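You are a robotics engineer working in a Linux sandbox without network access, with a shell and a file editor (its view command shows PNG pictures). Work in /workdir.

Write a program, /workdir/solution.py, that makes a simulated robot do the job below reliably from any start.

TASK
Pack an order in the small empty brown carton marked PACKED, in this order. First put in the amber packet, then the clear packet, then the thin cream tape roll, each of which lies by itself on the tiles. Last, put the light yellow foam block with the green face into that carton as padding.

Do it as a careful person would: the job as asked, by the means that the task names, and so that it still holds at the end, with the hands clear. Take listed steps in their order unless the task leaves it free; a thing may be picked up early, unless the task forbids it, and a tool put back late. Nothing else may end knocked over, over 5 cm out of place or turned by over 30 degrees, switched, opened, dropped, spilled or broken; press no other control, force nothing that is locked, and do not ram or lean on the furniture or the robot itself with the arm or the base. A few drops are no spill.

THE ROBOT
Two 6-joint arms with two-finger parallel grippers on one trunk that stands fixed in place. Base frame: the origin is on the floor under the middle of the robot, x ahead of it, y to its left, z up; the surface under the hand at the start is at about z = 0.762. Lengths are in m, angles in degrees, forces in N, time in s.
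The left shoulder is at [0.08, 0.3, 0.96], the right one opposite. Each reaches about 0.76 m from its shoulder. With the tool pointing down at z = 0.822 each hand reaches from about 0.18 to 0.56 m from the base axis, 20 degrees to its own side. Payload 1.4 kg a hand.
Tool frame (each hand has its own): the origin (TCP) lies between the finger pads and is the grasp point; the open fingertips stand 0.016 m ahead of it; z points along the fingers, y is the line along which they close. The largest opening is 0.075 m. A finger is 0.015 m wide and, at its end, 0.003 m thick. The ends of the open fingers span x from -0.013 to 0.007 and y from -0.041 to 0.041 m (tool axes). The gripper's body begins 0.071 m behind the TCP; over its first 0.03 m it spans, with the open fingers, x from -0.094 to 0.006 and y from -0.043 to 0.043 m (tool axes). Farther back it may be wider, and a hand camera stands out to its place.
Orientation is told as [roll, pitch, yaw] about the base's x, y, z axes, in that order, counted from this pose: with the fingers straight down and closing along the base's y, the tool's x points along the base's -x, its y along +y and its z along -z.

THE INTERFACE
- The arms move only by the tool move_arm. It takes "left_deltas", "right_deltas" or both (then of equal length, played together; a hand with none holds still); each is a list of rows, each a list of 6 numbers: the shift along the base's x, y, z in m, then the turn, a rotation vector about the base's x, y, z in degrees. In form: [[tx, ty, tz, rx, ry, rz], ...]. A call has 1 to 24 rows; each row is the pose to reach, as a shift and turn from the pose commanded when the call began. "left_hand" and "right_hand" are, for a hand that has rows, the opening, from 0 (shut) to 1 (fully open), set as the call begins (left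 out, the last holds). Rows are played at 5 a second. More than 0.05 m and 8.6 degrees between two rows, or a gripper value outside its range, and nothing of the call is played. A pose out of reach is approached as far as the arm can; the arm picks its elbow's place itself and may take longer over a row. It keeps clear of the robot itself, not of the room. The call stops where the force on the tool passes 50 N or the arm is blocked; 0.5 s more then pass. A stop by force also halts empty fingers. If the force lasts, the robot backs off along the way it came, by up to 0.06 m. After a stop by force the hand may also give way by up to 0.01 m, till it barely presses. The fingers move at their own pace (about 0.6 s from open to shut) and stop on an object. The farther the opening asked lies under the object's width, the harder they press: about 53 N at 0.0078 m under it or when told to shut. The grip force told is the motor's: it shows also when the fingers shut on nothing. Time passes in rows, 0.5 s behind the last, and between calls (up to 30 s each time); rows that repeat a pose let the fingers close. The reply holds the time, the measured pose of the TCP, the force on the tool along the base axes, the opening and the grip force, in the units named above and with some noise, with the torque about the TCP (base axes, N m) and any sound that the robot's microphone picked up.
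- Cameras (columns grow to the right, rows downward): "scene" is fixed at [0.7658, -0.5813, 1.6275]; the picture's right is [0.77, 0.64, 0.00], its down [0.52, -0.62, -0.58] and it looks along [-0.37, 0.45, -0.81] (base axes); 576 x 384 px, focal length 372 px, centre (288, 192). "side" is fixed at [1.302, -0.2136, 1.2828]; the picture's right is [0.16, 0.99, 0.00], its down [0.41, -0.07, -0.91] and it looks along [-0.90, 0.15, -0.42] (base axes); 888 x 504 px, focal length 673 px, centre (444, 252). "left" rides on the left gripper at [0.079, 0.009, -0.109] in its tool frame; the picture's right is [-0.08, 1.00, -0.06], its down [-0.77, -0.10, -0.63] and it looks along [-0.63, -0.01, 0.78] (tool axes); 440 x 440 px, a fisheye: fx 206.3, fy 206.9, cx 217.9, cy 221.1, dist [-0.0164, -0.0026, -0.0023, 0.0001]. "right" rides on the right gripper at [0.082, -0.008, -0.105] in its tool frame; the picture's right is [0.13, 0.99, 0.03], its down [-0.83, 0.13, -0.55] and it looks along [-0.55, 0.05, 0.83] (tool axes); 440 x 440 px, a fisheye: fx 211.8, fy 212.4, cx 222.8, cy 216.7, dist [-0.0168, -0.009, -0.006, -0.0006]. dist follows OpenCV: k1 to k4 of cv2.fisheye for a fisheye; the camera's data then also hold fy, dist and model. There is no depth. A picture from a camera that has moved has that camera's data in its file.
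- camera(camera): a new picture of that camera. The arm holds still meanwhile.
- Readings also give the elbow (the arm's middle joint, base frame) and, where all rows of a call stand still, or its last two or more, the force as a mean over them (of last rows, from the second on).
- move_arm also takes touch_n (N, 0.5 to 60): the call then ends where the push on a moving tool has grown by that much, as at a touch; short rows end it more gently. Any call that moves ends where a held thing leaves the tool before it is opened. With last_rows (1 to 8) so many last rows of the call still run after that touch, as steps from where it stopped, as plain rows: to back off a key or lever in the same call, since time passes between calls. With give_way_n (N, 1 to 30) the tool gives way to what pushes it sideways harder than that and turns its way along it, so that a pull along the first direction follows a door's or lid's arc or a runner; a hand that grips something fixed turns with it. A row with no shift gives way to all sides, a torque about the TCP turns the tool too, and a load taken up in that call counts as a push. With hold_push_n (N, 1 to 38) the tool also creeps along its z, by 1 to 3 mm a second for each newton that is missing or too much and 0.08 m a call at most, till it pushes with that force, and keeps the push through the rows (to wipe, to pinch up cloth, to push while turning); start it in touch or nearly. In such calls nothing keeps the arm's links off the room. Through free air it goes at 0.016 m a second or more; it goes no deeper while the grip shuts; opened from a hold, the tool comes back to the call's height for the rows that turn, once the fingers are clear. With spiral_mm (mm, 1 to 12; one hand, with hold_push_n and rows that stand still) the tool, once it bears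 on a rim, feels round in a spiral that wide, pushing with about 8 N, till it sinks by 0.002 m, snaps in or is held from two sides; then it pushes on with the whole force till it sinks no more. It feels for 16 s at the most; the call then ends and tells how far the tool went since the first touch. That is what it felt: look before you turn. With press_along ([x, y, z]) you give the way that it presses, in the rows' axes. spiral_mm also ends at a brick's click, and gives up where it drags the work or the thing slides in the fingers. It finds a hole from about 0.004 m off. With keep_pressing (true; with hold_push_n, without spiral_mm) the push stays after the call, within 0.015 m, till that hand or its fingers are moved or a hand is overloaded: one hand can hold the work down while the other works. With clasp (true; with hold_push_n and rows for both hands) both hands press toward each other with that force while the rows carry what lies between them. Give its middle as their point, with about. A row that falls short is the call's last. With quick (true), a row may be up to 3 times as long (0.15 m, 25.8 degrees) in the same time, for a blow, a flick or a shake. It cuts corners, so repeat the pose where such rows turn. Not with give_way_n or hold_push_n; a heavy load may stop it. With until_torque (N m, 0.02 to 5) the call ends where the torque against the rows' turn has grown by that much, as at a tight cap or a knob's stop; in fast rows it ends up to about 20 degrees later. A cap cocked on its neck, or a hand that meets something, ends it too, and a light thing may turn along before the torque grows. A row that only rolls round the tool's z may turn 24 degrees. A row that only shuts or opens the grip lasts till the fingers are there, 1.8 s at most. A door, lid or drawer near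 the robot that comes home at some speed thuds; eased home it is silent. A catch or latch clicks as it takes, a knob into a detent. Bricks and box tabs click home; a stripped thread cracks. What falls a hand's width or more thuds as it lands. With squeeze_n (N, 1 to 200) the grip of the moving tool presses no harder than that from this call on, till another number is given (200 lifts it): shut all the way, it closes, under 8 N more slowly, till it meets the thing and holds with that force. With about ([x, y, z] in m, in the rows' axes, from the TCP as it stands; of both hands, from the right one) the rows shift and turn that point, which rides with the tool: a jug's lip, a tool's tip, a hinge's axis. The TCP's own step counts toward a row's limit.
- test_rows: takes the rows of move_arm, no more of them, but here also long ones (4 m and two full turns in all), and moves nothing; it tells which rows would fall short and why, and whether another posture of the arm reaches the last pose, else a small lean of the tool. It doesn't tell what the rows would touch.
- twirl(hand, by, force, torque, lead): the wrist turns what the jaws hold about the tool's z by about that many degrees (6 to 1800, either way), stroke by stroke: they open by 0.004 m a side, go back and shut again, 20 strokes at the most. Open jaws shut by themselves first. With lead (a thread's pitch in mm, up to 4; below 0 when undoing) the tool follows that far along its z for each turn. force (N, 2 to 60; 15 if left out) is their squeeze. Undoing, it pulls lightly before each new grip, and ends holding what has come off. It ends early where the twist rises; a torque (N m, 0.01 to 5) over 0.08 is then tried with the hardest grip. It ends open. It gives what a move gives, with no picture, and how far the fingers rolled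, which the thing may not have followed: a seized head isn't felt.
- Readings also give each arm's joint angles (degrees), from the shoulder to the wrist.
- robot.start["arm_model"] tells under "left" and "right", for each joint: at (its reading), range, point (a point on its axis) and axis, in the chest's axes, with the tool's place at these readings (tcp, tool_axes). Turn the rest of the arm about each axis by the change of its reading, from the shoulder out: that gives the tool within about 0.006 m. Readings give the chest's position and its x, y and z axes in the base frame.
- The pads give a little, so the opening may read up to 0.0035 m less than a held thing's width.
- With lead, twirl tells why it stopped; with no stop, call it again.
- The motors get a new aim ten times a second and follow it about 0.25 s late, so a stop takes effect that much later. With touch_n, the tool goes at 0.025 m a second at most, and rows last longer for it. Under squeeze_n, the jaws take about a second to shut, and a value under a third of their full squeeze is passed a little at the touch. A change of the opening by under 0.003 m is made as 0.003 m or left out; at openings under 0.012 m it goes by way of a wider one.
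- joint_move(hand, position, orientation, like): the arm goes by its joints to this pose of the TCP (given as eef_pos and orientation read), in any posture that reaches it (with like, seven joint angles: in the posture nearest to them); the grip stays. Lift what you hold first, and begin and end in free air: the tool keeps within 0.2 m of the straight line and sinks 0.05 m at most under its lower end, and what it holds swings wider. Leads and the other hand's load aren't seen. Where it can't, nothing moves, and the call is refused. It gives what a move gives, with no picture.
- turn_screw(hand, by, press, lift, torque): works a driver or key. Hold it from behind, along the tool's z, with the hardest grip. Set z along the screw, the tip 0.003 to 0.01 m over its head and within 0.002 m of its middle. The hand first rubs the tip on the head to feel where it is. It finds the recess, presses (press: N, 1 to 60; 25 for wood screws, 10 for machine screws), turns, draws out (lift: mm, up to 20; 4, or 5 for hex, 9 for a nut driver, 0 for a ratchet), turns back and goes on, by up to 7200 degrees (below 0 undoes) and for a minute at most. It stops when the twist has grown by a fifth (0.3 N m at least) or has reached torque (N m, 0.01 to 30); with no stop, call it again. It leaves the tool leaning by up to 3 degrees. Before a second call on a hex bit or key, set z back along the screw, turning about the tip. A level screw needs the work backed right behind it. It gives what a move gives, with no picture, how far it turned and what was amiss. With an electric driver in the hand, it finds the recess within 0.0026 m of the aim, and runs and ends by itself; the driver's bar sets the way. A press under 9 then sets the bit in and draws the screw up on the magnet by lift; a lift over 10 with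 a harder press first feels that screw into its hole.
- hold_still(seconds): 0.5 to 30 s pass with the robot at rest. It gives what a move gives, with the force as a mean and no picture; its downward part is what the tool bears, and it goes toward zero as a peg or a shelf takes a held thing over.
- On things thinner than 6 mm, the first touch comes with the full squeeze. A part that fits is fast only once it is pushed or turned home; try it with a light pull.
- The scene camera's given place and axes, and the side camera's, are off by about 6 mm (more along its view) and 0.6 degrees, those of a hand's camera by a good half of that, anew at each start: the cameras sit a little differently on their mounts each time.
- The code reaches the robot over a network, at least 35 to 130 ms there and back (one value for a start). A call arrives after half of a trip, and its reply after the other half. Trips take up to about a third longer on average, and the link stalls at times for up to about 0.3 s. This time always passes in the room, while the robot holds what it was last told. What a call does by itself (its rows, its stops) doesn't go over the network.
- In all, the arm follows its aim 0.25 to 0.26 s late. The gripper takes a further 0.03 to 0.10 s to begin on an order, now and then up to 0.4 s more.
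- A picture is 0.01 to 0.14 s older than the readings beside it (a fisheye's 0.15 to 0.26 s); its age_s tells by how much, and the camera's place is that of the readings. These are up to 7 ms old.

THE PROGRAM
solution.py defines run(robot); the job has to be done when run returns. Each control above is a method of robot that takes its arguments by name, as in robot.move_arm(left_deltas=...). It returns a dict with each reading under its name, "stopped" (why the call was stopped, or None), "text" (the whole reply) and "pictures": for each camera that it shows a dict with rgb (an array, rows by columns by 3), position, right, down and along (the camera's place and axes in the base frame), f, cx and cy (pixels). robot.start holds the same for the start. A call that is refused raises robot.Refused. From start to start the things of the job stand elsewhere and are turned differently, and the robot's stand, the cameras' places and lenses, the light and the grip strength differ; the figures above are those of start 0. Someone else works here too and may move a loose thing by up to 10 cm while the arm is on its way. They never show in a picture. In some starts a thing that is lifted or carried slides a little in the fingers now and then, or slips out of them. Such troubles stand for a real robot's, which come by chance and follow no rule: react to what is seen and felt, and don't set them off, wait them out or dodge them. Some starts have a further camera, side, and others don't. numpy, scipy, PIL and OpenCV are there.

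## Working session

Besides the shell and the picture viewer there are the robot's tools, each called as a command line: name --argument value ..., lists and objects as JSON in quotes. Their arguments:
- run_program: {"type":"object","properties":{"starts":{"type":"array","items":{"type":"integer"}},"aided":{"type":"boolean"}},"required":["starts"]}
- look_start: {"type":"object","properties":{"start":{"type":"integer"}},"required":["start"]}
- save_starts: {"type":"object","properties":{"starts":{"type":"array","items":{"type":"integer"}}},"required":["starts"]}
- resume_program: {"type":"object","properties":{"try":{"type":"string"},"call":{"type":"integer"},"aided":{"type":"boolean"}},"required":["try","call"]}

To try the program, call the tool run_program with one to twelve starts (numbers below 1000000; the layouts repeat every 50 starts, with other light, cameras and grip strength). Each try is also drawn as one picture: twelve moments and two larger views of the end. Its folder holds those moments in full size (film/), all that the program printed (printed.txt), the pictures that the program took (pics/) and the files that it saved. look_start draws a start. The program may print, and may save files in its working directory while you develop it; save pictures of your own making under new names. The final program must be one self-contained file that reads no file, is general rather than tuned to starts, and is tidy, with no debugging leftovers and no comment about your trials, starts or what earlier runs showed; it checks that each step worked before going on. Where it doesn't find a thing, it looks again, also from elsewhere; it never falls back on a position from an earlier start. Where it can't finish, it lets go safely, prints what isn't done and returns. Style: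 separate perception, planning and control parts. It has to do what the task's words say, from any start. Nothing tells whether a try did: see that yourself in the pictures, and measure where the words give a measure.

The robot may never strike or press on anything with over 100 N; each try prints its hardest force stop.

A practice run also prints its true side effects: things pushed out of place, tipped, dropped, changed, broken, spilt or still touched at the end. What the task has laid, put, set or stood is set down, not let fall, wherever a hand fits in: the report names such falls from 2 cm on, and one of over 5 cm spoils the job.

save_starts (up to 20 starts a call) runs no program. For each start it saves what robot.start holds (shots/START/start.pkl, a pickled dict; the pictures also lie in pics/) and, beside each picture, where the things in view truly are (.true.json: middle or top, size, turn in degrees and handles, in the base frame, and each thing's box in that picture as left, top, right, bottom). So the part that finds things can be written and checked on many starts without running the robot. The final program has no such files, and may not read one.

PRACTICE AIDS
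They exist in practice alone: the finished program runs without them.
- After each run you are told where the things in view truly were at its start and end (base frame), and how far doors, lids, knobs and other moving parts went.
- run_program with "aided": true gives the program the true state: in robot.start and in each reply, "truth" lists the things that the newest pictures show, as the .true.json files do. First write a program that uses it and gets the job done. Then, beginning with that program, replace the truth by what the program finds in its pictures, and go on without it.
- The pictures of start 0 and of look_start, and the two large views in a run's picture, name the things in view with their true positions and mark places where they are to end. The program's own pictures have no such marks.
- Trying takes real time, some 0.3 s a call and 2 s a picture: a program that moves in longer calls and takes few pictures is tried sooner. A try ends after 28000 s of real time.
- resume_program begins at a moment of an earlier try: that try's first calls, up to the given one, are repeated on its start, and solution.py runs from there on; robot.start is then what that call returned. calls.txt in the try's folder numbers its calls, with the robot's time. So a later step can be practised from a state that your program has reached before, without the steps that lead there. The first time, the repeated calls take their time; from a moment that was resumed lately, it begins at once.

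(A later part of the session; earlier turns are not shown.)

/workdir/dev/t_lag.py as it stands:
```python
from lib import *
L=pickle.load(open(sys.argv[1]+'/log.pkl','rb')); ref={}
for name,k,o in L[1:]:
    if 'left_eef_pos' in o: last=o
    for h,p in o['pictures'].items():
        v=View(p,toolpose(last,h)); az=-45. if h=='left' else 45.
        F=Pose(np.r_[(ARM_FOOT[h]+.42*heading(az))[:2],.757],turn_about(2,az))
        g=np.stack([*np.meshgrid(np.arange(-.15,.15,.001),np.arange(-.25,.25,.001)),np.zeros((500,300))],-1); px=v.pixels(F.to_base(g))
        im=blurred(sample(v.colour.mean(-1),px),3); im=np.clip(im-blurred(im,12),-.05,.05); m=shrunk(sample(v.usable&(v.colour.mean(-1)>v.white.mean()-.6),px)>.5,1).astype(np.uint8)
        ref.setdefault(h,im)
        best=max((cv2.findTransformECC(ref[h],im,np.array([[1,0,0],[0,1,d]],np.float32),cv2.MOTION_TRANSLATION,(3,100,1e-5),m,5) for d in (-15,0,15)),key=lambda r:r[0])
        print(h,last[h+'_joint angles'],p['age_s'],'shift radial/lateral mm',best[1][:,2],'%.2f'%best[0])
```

run_program --starts '[10]' --aided true

```text
start 10: the program ran to its end; ended at 55 s after 44 calls; force stops 0; side effects: none; picture: runs/005_start10/film.png
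truly, at the start (base frame, m): amber tab packet middle [0.537, 0.089, 0.764], turned -103.0 degrees; dispatch carton middle [0.57, -0.259, 0.806], turned -90.0 degrees; clear tab packet middle [0.363, 0.063, 0.764], turned -95.0 degrees; spare tape roll middle [0.342, -0.089, 0.763], turned -114.0 degrees; sponge middle [0.269, -0.257, 0.772]; white counting dish middle [0.343, -0.532, 0.771], turned -83.0 degrees; kitchen scale middle [0.589, -0.535, 0.765], turned -79.0 degrees; kitchen scale tare button middle [0.52, -0.607, 0.775], slid to -0.0 (shut 0.0, open 0.002)
truly, at the end (base frame, m): amber tab packet middle [0.537, 0.089, 0.764], turned -103.0 degrees; dispatch carton middle [0.57, -0.259, 0.806], turned -90.0 degrees; clear tab packet middle [0.363, 0.063, 0.764], turned -95.0 degrees; spare tape roll middle [0.342, -0.089, 0.763], turned -114.0 degrees; sponge middle [0.269, -0.257, 0.772]; white counting dish middle [0.343, -0.532, 0.771], turned -83.0 degrees; kitchen scale middle [0.589, -0.535, 0.765], turned -79.0 degrees
truly, parts that move: kitchen scale tare button slides from 0 (shut) to 2 (open) mm: -0 at the start, -0 to -0 on the way, -0 at the end; carton flap turns from 0 (shut) to 80 (open) degrees: -0.1 at the start, -0.1 to -0.1 on the way, -0.1 at the end
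```

```bash
cd /workdir/dev; python3 t_lag.py ../runs/005_start10
```

```text
left [45.5, 24.7, 0.0, 69.4, 66.4, 90.4, 0.5] 0.21 shift radial/lateral mm [0. 0.] 1.00
left [45.5, 24.7, 0.0, 69.4, 66.4, 90.4, 0.5] 0.197 shift radial/lateral mm [-0. -0.] 0.99
left [45.2, 24.0, 0.0, 70.4, 65.0, 89.7, -0.6] 0.215 shift radial/lateral mm [-0.1  1.3] 0.96
left [45.2, 24.0, 0.0, 70.4, 65.0, 89.7, -0.6] 0.215 shift radial/lateral mm [-0.1  1.3] 0.96Traceback (most recent call last):
  File "/workdir/dev/t_lag.py", line 11, in <module>
    best=max((cv2.findTransformECC(ref[h],im,np.array([[1,0,0],[0,1,d]],np.float32),cv2.MOTION_TRANSLATION,(3,100,1e-5),m,5) for d in (-15,0,15)),key=lambda r:r[0])
  File "/workdir/dev/t_lag.py", line 11, in <genexpr>
    best=max((cv2.findTransformECC(ref[h],im,np.array([[1,0,0],[0,1,d]],np.float32),cv2.MOTION_TRANSLATION,(3,100,1e-5),m,5) for d in (-15,0,15)),key=lambda r:r[0])
              ~~~~~~~~~~~~~~~~~~~~^^^^^^^^^^^^^^^^^^^^^^^^^^^^^^^^^^^^^^^^^^^^^^^^^^^^^^^^^^^^^^^^^^^^^^^^^^^^^^^^^^^^^^^^^^
cv2.error: OpenCV(4.12.0) /io/opencv/modules/video/src/ecc.cpp:589: error: (-7:Iterations do not converge) The algorithm stopped before its convergence. The correlation is going to be minimized. Images may be uncorrelated or non-overlapped in function 'findTransformECC'
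```

```bash
cd /workdir && ls -la . src dev runs && cat src/a_common.py src/a_kin.py
```

```text
.:
total 56
drwxr-xr-x  8 agent agent  4096 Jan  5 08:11 .
drwxr-xr-x 22 root  root   4096 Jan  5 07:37 ..
drwxr-xr-x  2 agent agent  4096 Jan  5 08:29 dev
drwxr-xr-x  2 agent agent  4096 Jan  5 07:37 pics
drwxr-xr-x  9 agent agent  4096 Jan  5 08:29 runs
drwxr-xr-x 22 agent agent  4096 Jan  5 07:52 shots
-rw-r--r--  1 agent agent 24303 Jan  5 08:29 solution.py
drwxr-xr-x  2 agent agent  4096 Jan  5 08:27 src
drwxr-xr-x  3 agent agent  4096 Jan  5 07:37 start0

dev:
total 11336
drwxr-xr-x 2 agent agent    4096 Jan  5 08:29 .
drwxr-xr-x 8 agent agent    4096 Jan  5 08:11 ..
-rw-r--r-- 1 agent agent    3702 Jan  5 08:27 ba.py
-rw-r--r-- 1 agent agent    1557 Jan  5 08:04 e1.py
-rw-r--r-- 1 agent agent    1860 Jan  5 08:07 e2.py
-rw-r--r-- 1 agent agent    1227 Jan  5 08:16 e3.py
-rw-r--r-- 1 agent agent     879 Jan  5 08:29 e4.py
-rw-r--r-- 1 agent agent    2194 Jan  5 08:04 explib.py
-rw-r--r-- 1 agent agent    2262 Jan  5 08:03 geo.py
-rw-r--r-- 1 agent agent    1858 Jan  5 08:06 kin0.py
-rw-r--r-- 1 agent agent    3167 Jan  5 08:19 lib.py
-rw-r--r-- 1 agent agent 1864756 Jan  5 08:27 m.png
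-rw-r--r-- 1 agent agent 3026690 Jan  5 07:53 m0.png
-rw-r--r-- 1 agent agent 2911218 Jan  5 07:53 m1.png
-rw-r--r-- 1 agent agent 1993121 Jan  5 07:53 m2.png
-rw-r--r-- 1 agent agent 1719083 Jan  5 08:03 m3.png
-rw-r--r-- 1 agent agent     684 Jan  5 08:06 mont.py
-rw-r--r-- 1 agent agent      85 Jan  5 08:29 quiet.py
-rw-r--r-- 1 agent agent     467 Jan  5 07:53 summ.py
-rw-r--r-- 1 agent agent     842 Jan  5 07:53 summ2.py
-rw-r--r-- 1 agent agent     938 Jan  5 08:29 t_lag.py
-rw-r--r-- 1 agent agent     677 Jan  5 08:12 t_level.py
-rw-r--r-- 1 agent agent    1177 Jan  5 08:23 t_off.py
-rw-r--r-- 1 agent agent     838 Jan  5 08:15 t_plan.py
-rw-r--r-- 1 agent agent     681 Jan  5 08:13 t_skew.py
-rw-r--r-- 1 agent agent     305 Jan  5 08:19 t_v.py

runs:
total 36
drwxr-xr-x 9 agent agent 4096 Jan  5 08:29 .
drwxr-xr-x 8 agent agent 4096 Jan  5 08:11 ..
drwxr-xr-x 4 agent agent 4096 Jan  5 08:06 002_start0
drwxr-xr-x 4 agent agent 4096 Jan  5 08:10 003_start2
drwxr-xr-x 4 agent agent 4096 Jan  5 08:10 003_start3
drwxr-xr-x 4 agent agent 4096 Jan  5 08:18 004_start10
drwxr-xr-x 4 agent agent 4096 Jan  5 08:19 004_start11
drwxr-xr-x 4 agent agent 4096 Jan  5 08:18 004_start6
drwxr-xr-x 4 agent agent 4096 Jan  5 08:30 005_start10

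src:
total 48
drwxr-xr-x 2 agent agent  4096 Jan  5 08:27 .
drwxr-xr-x 8 agent agent  4096 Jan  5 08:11 ..
-rw-r--r-- 1 agent agent  5183 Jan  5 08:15 a_common.py
-rw-r--r-- 1 agent agent  3232 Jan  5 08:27 a_kin.py
-rw-r--r-- 1 agent agent  4551 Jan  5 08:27 b_view.py
-rw-r--r-- 1 agent agent  3177 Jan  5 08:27 c_level.py
-rw-r--r-- 1 agent agent 12730 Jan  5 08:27 m_plan.py
"""Pack the amber packet, the clear packet, the tape roll and the foam block into the carton.

Parts: geometry and sizes, perception, planning, control, and the job that ties them together.
Lengths are in m and angles in degrees, in the robot's base frame unless told otherwise.
"""
import itertools
from dataclasses import dataclass, field, replace

import cv2
import numpy as np
from scipy import ndimage, optimize
from scipy.spatial.transform import Rotation

# ======================================================================================
# Geometry and sizes
# ======================================================================================

HANDS = ("left", "right")
UP = np.array([0.0, 0.0, 1.0])
TOOL_DOWN = np.diag([-1.0, 1.0, -1.0])
MAX_OPENING = 0.075
FINGERTIP = 0.016

AMBER, CLEAR, ROLL, FOAM, CARTON = "amber packet", "clear packet", "tape roll", "foam block", "carton"
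ORDER = (AMBER, CLEAR, ROLL, FOAM)
PACKETS = (AMBER, CLEAR)
SIZE = {AMBER: (0.100, 0.066, 0.017), CLEAR: (0.100, 0.066, 0.017),
        ROLL: (0.093, 0.093, 0.014), FOAM: (0.095, 0.065, 0.032)}
ROLL_WALL = 0.009
CARTON_SIZE = (0.27, 0.21, 0.10)
CARTON_WALL = 0.004


def turn(vector):
    """Rotation matrices of rotation vectors."""
    return Rotation.from_rotvec(vector, degrees=True).as_matrix()


def turn_vector(matrix):
    return Rotation.from_matrix(matrix).as_rotvec(degrees=True)


def turn_about(axis, angle):
    """Rotation matrices about the base axis with this index."""
    return turn(np.multiply.outer(angle, np.eye(3)[axis]))


def heading(angle):
    """Level unit vectors at these angles from the base's x."""
    angle = np.radians(angle)
    return np.stack([np.cos(angle), np.sin(angle), np.zeros_like(angle)], -1)


def bearing(vector):
    return np.degrees(np.arctan2(vector[..., 1], vector[..., 0]))


def wrap(angle, period=360.0):
    return (angle + period / 2) % period - period / 2


def unit(vectors):
    return vectors / np.maximum(np.linalg.norm(vectors, axis=-1, keepdims=True), 1e-12)


def level_distance(a, b):
    return np.linalg.norm((np.asarray(a) - b)[..., :2], axis=-1)


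def box_corners(xs, ys, zs):
    return np.array(list(itertools.product(xs, ys, zs)))


def gripper_blocks(opening):
    """The gripper as blocks of eight corners each, in the tool frame."""
    blocks = [box_corners((-0.094, 0.006), (-0.048, 0.048), (-0.056, -0.082)),
              box_corners((-0.094, -0.014), (-0.030, 0.030), (-0.082, -0.105)),
              box_corners((-0.073, -0.015), (-0.029, 0.029), (-0.105, -0.200))]
    for side in (-1, 1):
        pad = side * opening / 2
        finger = box_corners((-0.013, 0.007), (pad, pad + side * 0.003), (FINGERTIP, FINGERTIP))
        finger[1::2] = box_corners((-0.045, 0.007), (pad, pad + side * 0.024), (-0.050,))
        slide = box_corners((-0.094, 0.007), (pad, pad + side * 0.027), (-0.050, -0.071))
        blocks += [finger, slide]
    return blocks


@dataclass(frozen=True, eq=False)
class Pose:
    """A place and the axes there, as the columns of a matrix."""
    place: np.ndarray
    axes: np.ndarray

    def to_base(self, points):
        return self.place + np.asarray(points) @ self.axes.T

    def to_local(self, points):
        return (np.asarray(points) - self.place) @ self.axes

    def shifted(self, shift):
        return Pose(self.place + shift, self.axes)

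    def turned(self, rotation, pivot):
        return Pose(pivot + rotation @ (self.place - pivot), rotation @ self.axes)


def outline_distance(flat, size):
    """Signed distance of level points from a rectangle of this size around the origin."""
    over = np.abs(flat) - np.asarray(size[:2]) / 2
    x, y = over[..., 0], over[..., 1]
    return np.hypot(np.maximum(x, 0), np.maximum(y, 0)) + np.minimum(np.maximum(x, y), 0)


@dataclass(frozen=True, eq=False)
class Thing:
    """Something that stands upright with the middle of its foot at place; yaw is its length's heading."""
    name: str
    place: np.ndarray
    yaw: float
    size: tuple
    score: float = 0.0

    @property
    def pose(self):
        return Pose(self.place, turn_about(2, self.yaw))

    @property
    def top(self):
        return self.place[2] + self.size[2]

    def corners(self, margin=0.0):
        return self.pose.to_base(box_corners((-1, 1), (-1, 1), (0, 1)) * (np.multiply(self.size, (0.5, 0.5, 1)) + margin))

    def outside(self, points):
        """Signed level distance of points from the outline."""
        flat = self.pose.to_local(points)[..., :2]
        if self.name == ROLL:
            return np.linalg.norm(flat, axis=-1) - self.size[0] / 2
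        return outline_distance(flat, self.size)

    def beside(self, points):
        """Level distance of points from the material: of the roll and the carton, that is the wall."""
        outside = self.outside(points)
        wall = {ROLL: ROLL_WALL, CARTON: CARTON_WALL}.get(self.name, np.inf)
        return np.maximum(outside, -outside - wall)

    def distance(self, points):
        beside, above = self.beside(points), points[..., 2] - self.top
        return np.hypot(np.maximum(beside, 0), np.maximum(above, 0)) + np.minimum(np.maximum(beside, above), 0)


# ---- The arm's kinematics. Its angles: azimuth, shoulder, elbow, wrist pitch, wrist side, roll ----

ARM_FOOT = {"left": np.array([0.06, 0.3, 0.96]), "right": np.array([0.06, -0.3, 0.96])}
SHOULDER_OFFSET, UPPER_ARM, FOREARM, WRIST_LINK = 0.02, 0.264, 0.2523, 0.074
STRAIGHT_ELBOW = 13.75
WRIST_IN_TOOL = np.array([-0.044, 0.0, -0.1663])
ANGLE_RANGE = np.array([[-120, -40, 30, -84, -60, -114], [120, 110, 165, 85, 60, 114]])


def arm_pose(hand, angles):
    """The TCP's places and the tool's axes at these arm angles."""
    azimuth, shoulder, elbow, pitch, side, roll = np.moveaxis(np.asarray(angles, float), -1, 0)
    slopes = np.radians(np.stack([shoulder, shoulder + elbow - STRAIGHT_ELBOW, shoulder + elbow + pitch], -1))
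    links = np.array([UPPER_ARM, FOREARM, WRIST_LINK])
    out, up = SHOULDER_OFFSET + np.sin(slopes) @ links, np.cos(slopes) @ links
    axes = tool_axes(azimuth, 180 - shoulder - elbow - pitch, side, roll)
    wrist = ARM_FOOT[hand] + heading(azimuth) * out[..., None] + UP * up[..., None]
    return wrist - axes @ WRIST_IN_TOOL, axes


def tool_axes(azimuth, lean, side, roll):
    """Axes of a tool that leans outward along the azimuth, then sideways, and is then rolled."""
    return turn_about(2, azimuth) @ turn_about(1, -lean) @ turn_about(0, side) @ turn_about(2, roll) @ TOOL_DOWN


def arm_angles(hand, places, axes):
    """The arm angles for these tool poses; out of reach, the elbow comes out straight."""
    wrist = places + axes @ WRIST_IN_TOOL - ARM_FOOT[hand]
    azimuth = bearing(wrist)
    local = turn_about(2, -azimuth) @ axes @ TOOL_DOWN
    slope = np.pi + np.arctan2(local[..., 0, 2], local[..., 2, 2])
    side = -np.arcsin(np.clip(local[..., 1, 2], -1, 1))
    roll = np.arctan2(local[..., 1, 0], local[..., 1, 1])
    out = np.linalg.norm(wrist[..., :2], axis=-1) - SHOULDER_OFFSET - WRIST_LINK * np.sin(slope)
    up = wrist[..., 2] - WRIST_LINK * np.cos(slope)
    bend = np.arccos(np.clip((out ** 2 + up ** 2 - UPPER_ARM ** 2 - FOREARM ** 2) / (2 * UPPER_ARM * FOREARM), -1, 1))
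    shoulder = np.arctan2(out, up) - np.arctan2(FOREARM * np.sin(bend), UPPER_ARM + FOREARM * np.cos(bend))
    elbow = bend + np.radians(STRAIGHT_ELBOW)
    return np.stack([azimuth, *np.degrees([shoulder, elbow, slope - shoulder - elbow, side, roll])], -1)


def joint_room(hand, places, axes):
    """Degrees left to the nearest end of a joint's working range; below zero, out of reach."""
    angles = arm_angles(hand, places, axes)
    return np.minimum(angles - ANGLE_RANGE[0], ANGLE_RANGE[1] - angles).min(-1)


def arm_spine(hand, tool):
    """The arm's foot, shoulder, elbow, wrist motors and TCP."""
    azimuth, shoulder, elbow, pitch = arm_angles(hand, tool.place, tool.axes)[:4]
    points = [ARM_FOOT[hand] - 0.06 * UP, ARM_FOOT[hand] + SHOULDER_OFFSET * heading(azimuth)]
    slopes = np.radians([shoulder, shoulder + elbow - STRAIGHT_ELBOW, shoulder + elbow + pitch])
    for length, slope in zip((UPPER_ARM, FOREARM, WRIST_LINK, 0.06), (*slopes, slopes[2] - np.pi / 2)):
        points.append(points[-1] + length * (np.sin(slope) * heading(azimuth) + np.cos(slope) * UP))
    return np.array(points + [tool.to_base([-0.04, 0, -0.07]), tool.to_base([0, 0, -0.03])])
```

```bash
cd /workdir && cat src/b_view.py src/c_level.py src/m_plan.py
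```

```text
# ======================================================================================
# Perception
# ======================================================================================

class View:
    """A picture with its camera; that of a hand also knows its tool and what the gripper hides."""

    def __init__(self, picture, tool=None, opening=MAX_OPENING):
        self.rgb = np.ascontiguousarray(picture["rgb"], dtype=np.uint8)
        axes = np.array([picture["right"], picture["down"], picture["along"]], float).T
        self.pose = Pose(np.array(picture["position"], float), turn(turn_vector(axes)))
        self.focal = np.array([picture["f"], picture.get("fy", picture["f"])], float)
        self.centre = np.array([picture["cx"], picture["cy"]], float)
        self.fisheye = picture.get("model") == "fisheye"
        self.dist = np.array(picture.get("dist", np.zeros(4)), float)
        self.tool = tool
        self.colour = np.log(self.rgb.astype(np.float32) + 10)
        self.usable = self._usable_pixels(opening)
        self.white = self._tile_colour()

    def _bend(self, angle):
        return angle * np.polyval([*self.dist[3::-1], 1.0], angle ** 2)

    def pixels(self, points):
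        """Where points of the room lie in the picture."""
        local = self.pose.to_local(points)
        if not self.fisheye:
            return self.centre + self.focal * local[..., :2] / np.maximum(local[..., 2:], 1e-3)
        radius = np.linalg.norm(local[..., :2], axis=-1, keepdims=True)
        angle = np.minimum(np.arctan2(radius, local[..., 2:]), 1.4)
        return self.centre + self.focal * unit(local[..., :2]) * self._bend(angle)

    def rays(self, pixels):
        """Unit directions in which these pixels look."""
        flat = (np.asarray(pixels, float) - self.centre) / self.focal
        radius = np.linalg.norm(flat, axis=-1, keepdims=True)
        angles = np.linspace(0, 1.25, 126)
        angle = np.interp(radius, self._bend(angles), angles) if self.fisheye else np.arctan(radius)
        return np.concatenate([unit(flat) * np.sin(angle), np.cos(angle)], -1) @ self.pose.axes.T

    def on_level(self, pixels, z):
        """Where the rays of these pixels meet the level plane at height z."""
        rays = self.rays(pixels)
        return self.pose.place + rays * (z - self.pose.place[2]) / np.minimum(rays[..., 2:], -1e-3)

    def silhouette(self, blocks):
        """Mask of the pixels that convex blocks, each given by its corners, cover."""
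        mask = np.zeros(self.rgb.shape[:2], np.uint8)
        for corners in blocks:
            points = (corners[:, None] + corners[None]).reshape(-1, 3) / 2
            outline = np.clip(self.pixels(points), -3000, 3000).round().astype(np.int32)
            cv2.fillConvexPoly(mask, cv2.convexHull(outline), 1)
        return mask > 0

    def _usable_pixels(self, opening):
        usable = np.ones(self.rgb.shape[:2], bool)
        if self.fisheye:
            rows, columns = np.indices(usable.shape)
            usable = np.hypot(columns - self.centre[0], rows - self.centre[1]) < 0.48 * min(usable.shape)
        if self.tool is not None:
            blocks = [self.tool.to_base(block) for block in gripper_blocks(opening)]
            usable &= ~grown(self.silhouette(blocks), 7)
        return usable

    def _tile_colour(self):
        """The tiles are most of what is bright in a picture."""
        colours = self.colour[self.usable][::7]
        grey = colours.mean(-1)
        low, high = np.percentile(grey, (70, 92))
        return np.median(colours[(grey >= low) & (grey <= high)], axis=0)

    def correct(self, rotation):
        """Turn a hand's camera and its tool about the TCP, whose reading is good."""
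        self.pose = self.pose.turned(rotation, self.tool.place)
        self.tool = self.tool.turned(rotation, self.tool.place)


def disc(radius):
    return cv2.getStructuringElement(cv2.MORPH_ELLIPSE, (2 * round(radius) + 1,) * 2)


def grown(mask, radius):
    return cv2.dilate(mask.astype(np.uint8), disc(radius)) > 0


def shrunk(mask, radius):
    return ~grown(~mask, radius)


def blurred(image, sigma):
    return cv2.GaussianBlur(np.asarray(image, np.float32), (0, 0), sigma)


def sample(image, pixels):
    """Values of an image between its pixels; zero outside it."""
    image = np.asarray(image, np.float32)
    if image.ndim == 3:
        return np.stack([sample(image[..., i], pixels) for i in range(image.shape[2])], -1)
    return ndimage.map_coordinates(image, [pixels[..., 1], pixels[..., 0]], order=1)


# ---- The tile joints as a spirit level and compass ----

def joint_points(view):
    """Pixels on thin dark lines over an even ground, and the direction across the line at each."""
    colour = blurred(view.colour, 1.2)
    grey = colour.mean(-1)
    dy, dx = np.gradient(grey)
    xx, xy, yy = (blurred(product, 3.0) for product in (dx * dx, dx * dy, dy * dy))
    straight = np.hypot(xx - yy, 2 * xy) > 0.35 * (xx + yy)
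    rows, columns = np.nonzero(shrunk(view.usable, 3) & straight & (grey < blurred(grey, 3.0)))
    angle = np.arctan2(2 * xy, xx - yy)[rows, columns] / 2
    pixels = np.stack([columns, rows], -1).astype(float)
    across = np.stack([np.cos(angle), np.sin(angle)], -1)
    before, here, after = (sample(grey, pixels + step * across) for step in (-1, 0, 1))
    one_side, other_side = (sample(colour, pixels + step * across) for step in (-5, 5))
    depth = np.minimum(one_side.mean(-1), other_side.mean(-1)) - here
    even = np.abs(one_side - other_side).max(-1) < 0.08 + 0.5 * depth
    ground = (one_side + other_side) / 2 - view.white
    plain = (np.ptp(ground, axis=-1) < 0.25) & (ground.mean(-1) > -1.1)
    keep = (here < before) & (here < after) & (depth > 0.02) & even & plain
    offset = (before - after)[keep] / (2 * (before + after - 2 * here)[keep])
    return pixels[keep] + offset[:, None] * across[keep], across[keep]


def joint_lines(view):
    """The straight joints, each as the rays to its two ends and the number of its pixels."""
    pixels, across = joint_points(view)
    if len(pixels) < 40:
        return []
    rays = view.rays(pixels)
    normals = unit(np.cross(rays, view.rays(pixels + across[:, ::-1] * (1, -1))))
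    first, second = np.random.default_rng(0).integers(len(rays), size=(2, 100000))
    planes = unit(np.cross(rays[first], rays[second]))
    agreement = np.minimum(*(np.abs(np.sum(planes * normals[end], -1)) for end in (first, second)))
    planes = planes[(agreement > 0.995) & (np.linalg.norm(pixels[first] - pixels[second], axis=-1) > 20)][:1500]
    pixel = 1 / view.focal.mean()

    def members(plane):
        return (np.abs(plane @ rays.T) < 1.3 * pixel) & (np.abs(plane @ normals.T) > 0.97)

    votes = members(planes)
    free = np.ones(len(rays), bool)
    lines = []
    for _ in range(min(24, len(planes))):
        on_line = votes[votes[:, free].sum(1).argmax()] & free
        if on_line.sum() < 25:
            break
        for _ in range(3):
            normal, along, _ = np.linalg.eigh(rays[on_line].T @ rays[on_line])[1].T
            on_line |= members(normal) & free
        free &= ~on_line
        reach = 1.7 * np.std(rays[on_line] @ along) * along
        lines.append((unit(rays[on_line].mean(0) + np.array([-reach, reach])), on_line.sum()))
    return lines


def tile_heading(views):
    """The heading of the tile grid, to within a quarter turn, that most of these views' joints have."""
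    headings = np.arange(-45, 45, 0.2)
    support = -1e-6 * np.abs(headings)
    for view in views:
        for ends, count in joint_lines(view):
            support += count * np.exp(-wrap(bearing(np.cross(*ends)) - headings, 90) ** 2 / 4)
    return headings[support.argmax()]


# ======================================================================================
# Planning
# ======================================================================================

# ---- Room for the hand ----

def edge_samples(corners, spacing=0.012):
    """Points along the twelve edges of a block."""
    edges = [(i, i | bit) for i in range(8) for bit in (1, 2, 4) if not i & bit]
    points = [np.linspace(corners[i], corners[j], 2 + int(np.linalg.norm(corners[j] - corners[i]) / spacing))
              for i, j in edges]
    return np.unique(np.concatenate(points).round(4), axis=0)


def hand_points(opening):
    """Points on the gripper, the camera with its stalk, and the wrist, in the tool frame."""
    camera = box_corners((0.070, 0.106), (-0.022, 0.022), (-0.100, -0.135))
    wrist = box_corners((-0.084, -0.004), (-0.040, 0.040), (-0.205, -0.275))
    stalk = np.linspace([-0.01, 0, -0.12], [0.07, 0, -0.115], 8)
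    return np.concatenate([edge_samples(block) for block in gripper_blocks(opening) + [camera, wrist]] + [stalk])


def carried(points, places, axes):
    """Points of the tool frame in the base frame, for each of several tool poses."""
    return places[:, None] + points @ axes.transpose(0, 2, 1)


def room(points, things):
    """For each set of points, its least distance from the things."""
    return np.min([thing.distance(points).min(-1) for thing in things] + [np.ones(len(points))], 0)


def shortfall(value, wanted):
    """Zero where the value is as large as wanted, growing to one where it is zero."""
    return (np.maximum(wanted - value, 0) / wanted) ** 2


@dataclass(frozen=True, eq=False)
class Load:
    """A held thing in the tool frame, and the opening that lets it go."""
    name: str
    pose: Pose
    size: tuple
    release: float

    def points(self):
        if self.name == ROLL:
            rim = heading(np.arange(0.0, 360, 15)) * self.size[0] / 2
            return self.pose.to_base(np.concatenate([rim, rim + UP * self.size[2]]))
        return self.pose.to_base(edge_samples(Thing(self.name, np.zeros(3), 0.0, self.size).corners()))

    def middle(self):
        return self.pose.to_base(UP * self.size[2] / 2)

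    def put_down(self, tool, z):
        """The thing as it would lie at height z, let go at this tool pose."""
        place = np.append(tool.to_base(self.middle())[:2], z)
        return Thing(self.name, place, bearing(tool.axes @ self.pose.axes[:, 0]), self.size)


def load_of(thing, grip):
    """How the thing sits in the hand once the fingers have shut on it at this pose."""
    place, axes = grip.to_local(thing.place), grip.axes.T @ thing.pose.axes
    place[1] = np.sign(place[1]) * (thing.size[0] - ROLL_WALL) / 2 if thing.name == ROLL else 0.0
    release = {ROLL: 0.030, FOAM: MAX_OPENING}.get(thing.name, 0.045)
    return Load(thing.name, Pose(place, axes), thing.size, release)


# ---- Paths, each as the TCP's places and the tool's axes ----

def straight_path(start, goal, step=0.03):
    change = turn_vector(goal.axes @ start.axes.T)
    count = 1 + int(max(np.linalg.norm(goal.place - start.place) / step, np.linalg.norm(change) / 6))
    share = np.linspace(0, 1, count + 1)[1:, None]
    return start.place + share * (goal.place - start.place), turn(share * change) @ start.axes


def raised(hand, pose, z):
    """The pose lifted to height z, leaning outward or drawn in as far as the arm then needs."""
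    if pose.place[2] >= z:
        return pose
    azimuth = bearing(pose.place - ARM_FOOT[hand])
    lean, draw = np.array(list(itertools.product(np.arange(0.0, 46, 3), np.arange(0, 0.1, 0.01)))).T
    places = np.append(pose.place[:2], z) - draw[:, None] * heading(azimuth)
    axes = turn(lean[:, None] * heading(azimuth - 90)) @ pose.axes
    best = np.argmin(lean + 1000 * draw + 30 * np.maximum(1 - joint_room(hand, places, axes), 0))
    return Pose(places[best], axes[best])


def swing_path(hand, start, goal):
    """The path on which all joints turn evenly."""
    first, last = (arm_angles(hand, pose.place, pose.axes) for pose in (start, goal))
    for count in itertools.count(1):
        places, axes = arm_pose(hand, np.linspace(first, last, count + 1))
        turns = turn_vector(axes[1:] @ axes[:-1].transpose(0, 2, 1))
        if np.linalg.norm(np.diff(places, axis=0), axis=1).max() < 0.03 and np.linalg.norm(turns, axis=1).max() < 7.5:
            return places[1:], axes[1:]


def travel_path(hand, start, goal, points, things, table):
    """Up, across and down: the lowest such path on which the points keep clear of things and table."""
    options = []
    for height in (0.10, 0.13, 0.16, 0.19, 0.22, 0.26):
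        first, last = raised(hand, start, table + height), raised(hand, goal, table + height)
        legs = [straight_path(start, first, 0.02), swing_path(hand, first, last), straight_path(last, goal, 0.02)]
        across = carried(points, *legs[1])
        gap = min(room(across, things).min(), across[..., 2].min() - table - 0.04)
        options.append((min(gap, 0.025) - 0.01 * height, tuple(np.concatenate(part) for part in zip(*legs))))
    return max(options, key=lambda option: option[0])[1]


# ---- Poses to look from ----

def rest_pose(hand):
    """High up and turned outward, out of the other hand's way."""
    azimuth = 28.0 * np.sign(ARM_FOOT[hand][1])
    return Pose(ARM_FOOT[hand] + 0.28 * heading(azimuth) + 0.06 * UP, tool_axes(azimuth, 15.0, 0.0, 0.0))


def lookout_pose(hand, target, height=0.24):
    """A pose at this height over the target, from which the hand's camera sees it past the fingers."""
    azimuth, distance = bearing(target - ARM_FOOT[hand]), level_distance(target, ARM_FOOT[hand])
    reach = np.clip(distance - 0.06, 0.27, 0.50)
    lean = np.clip(np.degrees(np.arctan2(distance - reach + 0.11, height + 0.07)) - 12, 10, 40)
    place = np.append((ARM_FOOT[hand] + reach * heading(azimuth))[:2], target[2] + height)
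    return Pose(place, tool_axes(azimuth, lean, 0.0, 0.0))


# ---- Grips ----

HOVER = 0.055


@dataclass(frozen=True, eq=False)
class Grip:
    pose: Pose
    opening: float
    cost: float


def grip_spots(thing):
    """Where and at which yaw the fingers could take the thing, how poor each way is, and the opening."""
    if thing.name == ROLL:
        yaw, side = np.array(list(itertools.product(np.arange(0.0, 360, 10), (-1, 1)))).T
        places = thing.place + side[:, None] * heading(yaw + 90) * ((thing.size[0] - ROLL_WALL) / 2 - 0.003)
        return places, yaw, np.zeros(len(yaw)), 0.036
    skews = (0, -10, 10, -20, 20, -30, 30) if thing.name in PACKETS else (0,)
    flip, skew, along = box_corners((0.0, 180.0), skews, (0, -0.008, 0.008, -0.016, 0.016, -0.024, 0.024)).T
    places = thing.place + along[:, None] * heading(thing.yaw)
    return places, thing.yaw + flip + skew, (skew / 20) ** 2 + (along / 0.014) ** 2, MAX_OPENING


def plan_grips(hand, thing, carton, neighbours, like=None):
    """The grips that this hand can make on the thing, best first; with like, near that pose's axes."""
    places, yaw, cost, opening = grip_spots(thing)
    spot, pitch, roll = box_corners(range(len(yaw)), np.arange(-15.0, 31, 7.5), (0, -4, 4, -8, 8, -13, 13, -20, 20)).T
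    spot = spot.astype(int)
    axes = tool_axes(yaw[spot], pitch, roll, 0.0)
    points = hand_points(opening)
    over_foot = max(thing.size[2] - 0.026, 0.0) - (axes[:, 2] @ points.T).min(-1)
    middle = thing.size[2] / 2
    places = places[spot] + UP * middle + axes[:, :, 2] * ((over_foot - middle) / axes[:, 2, 2])[:, None]
    spare = np.minimum(joint_room(hand, places, axes), joint_room(hand, places + HOVER * UP, axes) + 2)
    cost = cost[spot] + (pitch / 20) ** 2 + (roll / 5) ** 2 + shortfall(spare, 12)
    if like is not None:
        cost += np.linalg.norm(turn_vector(axes @ like.axes.T), axis=-1) / 40
    best = np.argsort(np.where(spare > 0, cost, np.inf))[:min(np.sum(spare > 0), 1200)]
    places, axes, cost = places[best], axes[best], cost[best]
    if not len(best):
        return []
    hull = carried(points, places, axes)
    to_carton, to_others = room(hull, [carton]), room(hull[:, points[:, 2] > -0.06], neighbours)
    cost = cost + 12 * shortfall(to_carton, 0.025) + 4 * shortfall(to_others, 0.012)
    return [Grip(Pose(places[i], axes[i]), opening, cost[i]) for i in np.argsort(cost) if to_carton[i] > 0.005]


# ---- Set-downs ----

@dataclass(frozen=True, eq=False)
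class SetDown:
    """The hand comes from entry to pose, where the thing meets what it is to lie on at height rest."""
    entry: Pose
    pose: Pose
    rest: float
    cost: float


def ground_height(points, floor, things):
    """Height of what lies under the points."""
    return np.max([np.where(thing.beside(points) < 0.003, thing.top, floor) for thing in things]
                  + [np.full(points.shape[:-1], floor)], 0)


def plan_entry(hand, pose, points, carton, z):
    """The pose, with all points above height z, from which the hand best comes straight to this pose."""
    sideways = heading(bearing(pose.place - ARM_FOOT[hand]) - 90)
    best = None, -1.0
    for lean, slant in itertools.product((0.0, 8.0, 16.0), (0.0, 0.5, 1.0)):
        axes = turn(lean * sideways) @ pose.axes
        rise = max(z - pose.place[2] - (points @ axes[2]).min(), 0.04)
        entry = Pose(pose.place + rise * ((1 - slant) * UP + slant * axes[:, 2] / axes[2, 2]), axes)
        path = straight_path(pose, entry, 0.015)
        gap = min(room(carried(points, *path), [carton]).min(), 0.03)
        if joint_room(hand, *path).min() > -2 and gap > best[1] + 0.002:
            best = entry, gap
    return best


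def plan_set_down(hand, load, spots, spot_costs, carton, things, clear_height):
    """The best way for this hand to set its load down on one of the spots, or None."""
    leans = box_corners(np.arange(0.0, 50, 6), (0, -12, 12, -24, 24), np.arange(-112.0, 113, 14))
    spot, which = (index.ravel() for index in np.indices((len(spots), len(leans))))
    axes = tool_axes(bearing(spots - ARM_FOOT[hand])[spot], *leans[which].T)
    gripper, held = hand_points(load.release), load.points()
    firm = held if load.name not in PACKETS else load.middle() + (held - load.middle()) * (0.5, 0.3, 1)
    bearers = np.concatenate([gripper[gripper[:, 2] > -0.052][::2], gripper[gripper[:, 2] > 0.015], firm])
    places = spots[spot] - axes @ load.middle()
    places[:, 2] = spots[spot, 2] - (axes[:, 2] @ bearers.T).min(-1)
    tilt = np.degrees(np.arccos(np.clip(axes[:, 2] @ load.pose.axes[:, 2], -1, 1)))
    spare = joint_room(hand, places, axes)
    cost = spot_costs[spot] + (tilt / (35 if load.name in PACKETS else 20)) ** 2 + shortfall(spare, 8) / 2
    keep = np.flatnonzero(spare > 0)
    keep = keep[room(carried(gripper[::12], places[keep], axes[keep]), [carton]) > 0.006]
    keep = keep[np.argsort(cost[keep])]

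    options = []
    for batch in np.array_split(keep, 1 + len(keep) // 500):
        if not len(batch) or (len(options) >= 30 and options[29][0] < cost[batch[0]]):
            break
        place, turned, floor = places[batch], axes[batch], spots[0, 2]
        under = carried(bearers, place, turned)
        ground = ground_height(under, floor, things)
        place[:, 2] += (ground - under[..., 2]).max(-1)
        rest = ground[:, -len(firm):].mean(-1)
        drop = place[:, 2] + turned[:, 2] @ load.middle() - load.size[2] / 2 - rest
        gap = np.minimum(room(carried(gripper, place, turned), [carton]),
                         room(carried(held, place, turned), [carton]) + 0.004)
        total = cost[batch] + 12 * shortfall(gap, 0.028) + (drop / 0.015) ** 2 + (ground.max(-1) - floor) / 0.02
        options += [(total[i], Pose(place[i], turned[i]), rest[i], gap[i]) for i in np.flatnonzero(gap > 0.006)]
        options = sorted(options, key=lambda option: option[0])[:60]

    plans = []
    for total, pose, rest, gap in options:
        if plans and total > min(plan.cost for plan in plans):
            break
        entry, entry_gap = plan_entry(hand, pose, np.concatenate([gripper, firm]), carton, clear_height)
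        if entry_gap > 0.005:
            plans.append(SetDown(entry, pose, rest, total + 12 * max(shortfall(entry_gap, 0.028) - shortfall(gap, 0.028), 0)))
    return min(plans, key=lambda plan: plan.cost, default=None)


def plan_packing(hand, load, carton, packed):
    """The best way for this hand to set its load down in the carton, or None."""
    along, across = (np.linspace(0.045 - side / 2, side / 2 - 0.045, count) for side, count in zip(carton.size, (13, 9)))
    spots = carton.pose.to_base(box_corners(along, across, (CARTON_WALL,)))
    return plan_set_down(hand, load, spots, np.zeros(len(spots)), carton, packed, carton.top + 0.025)
```

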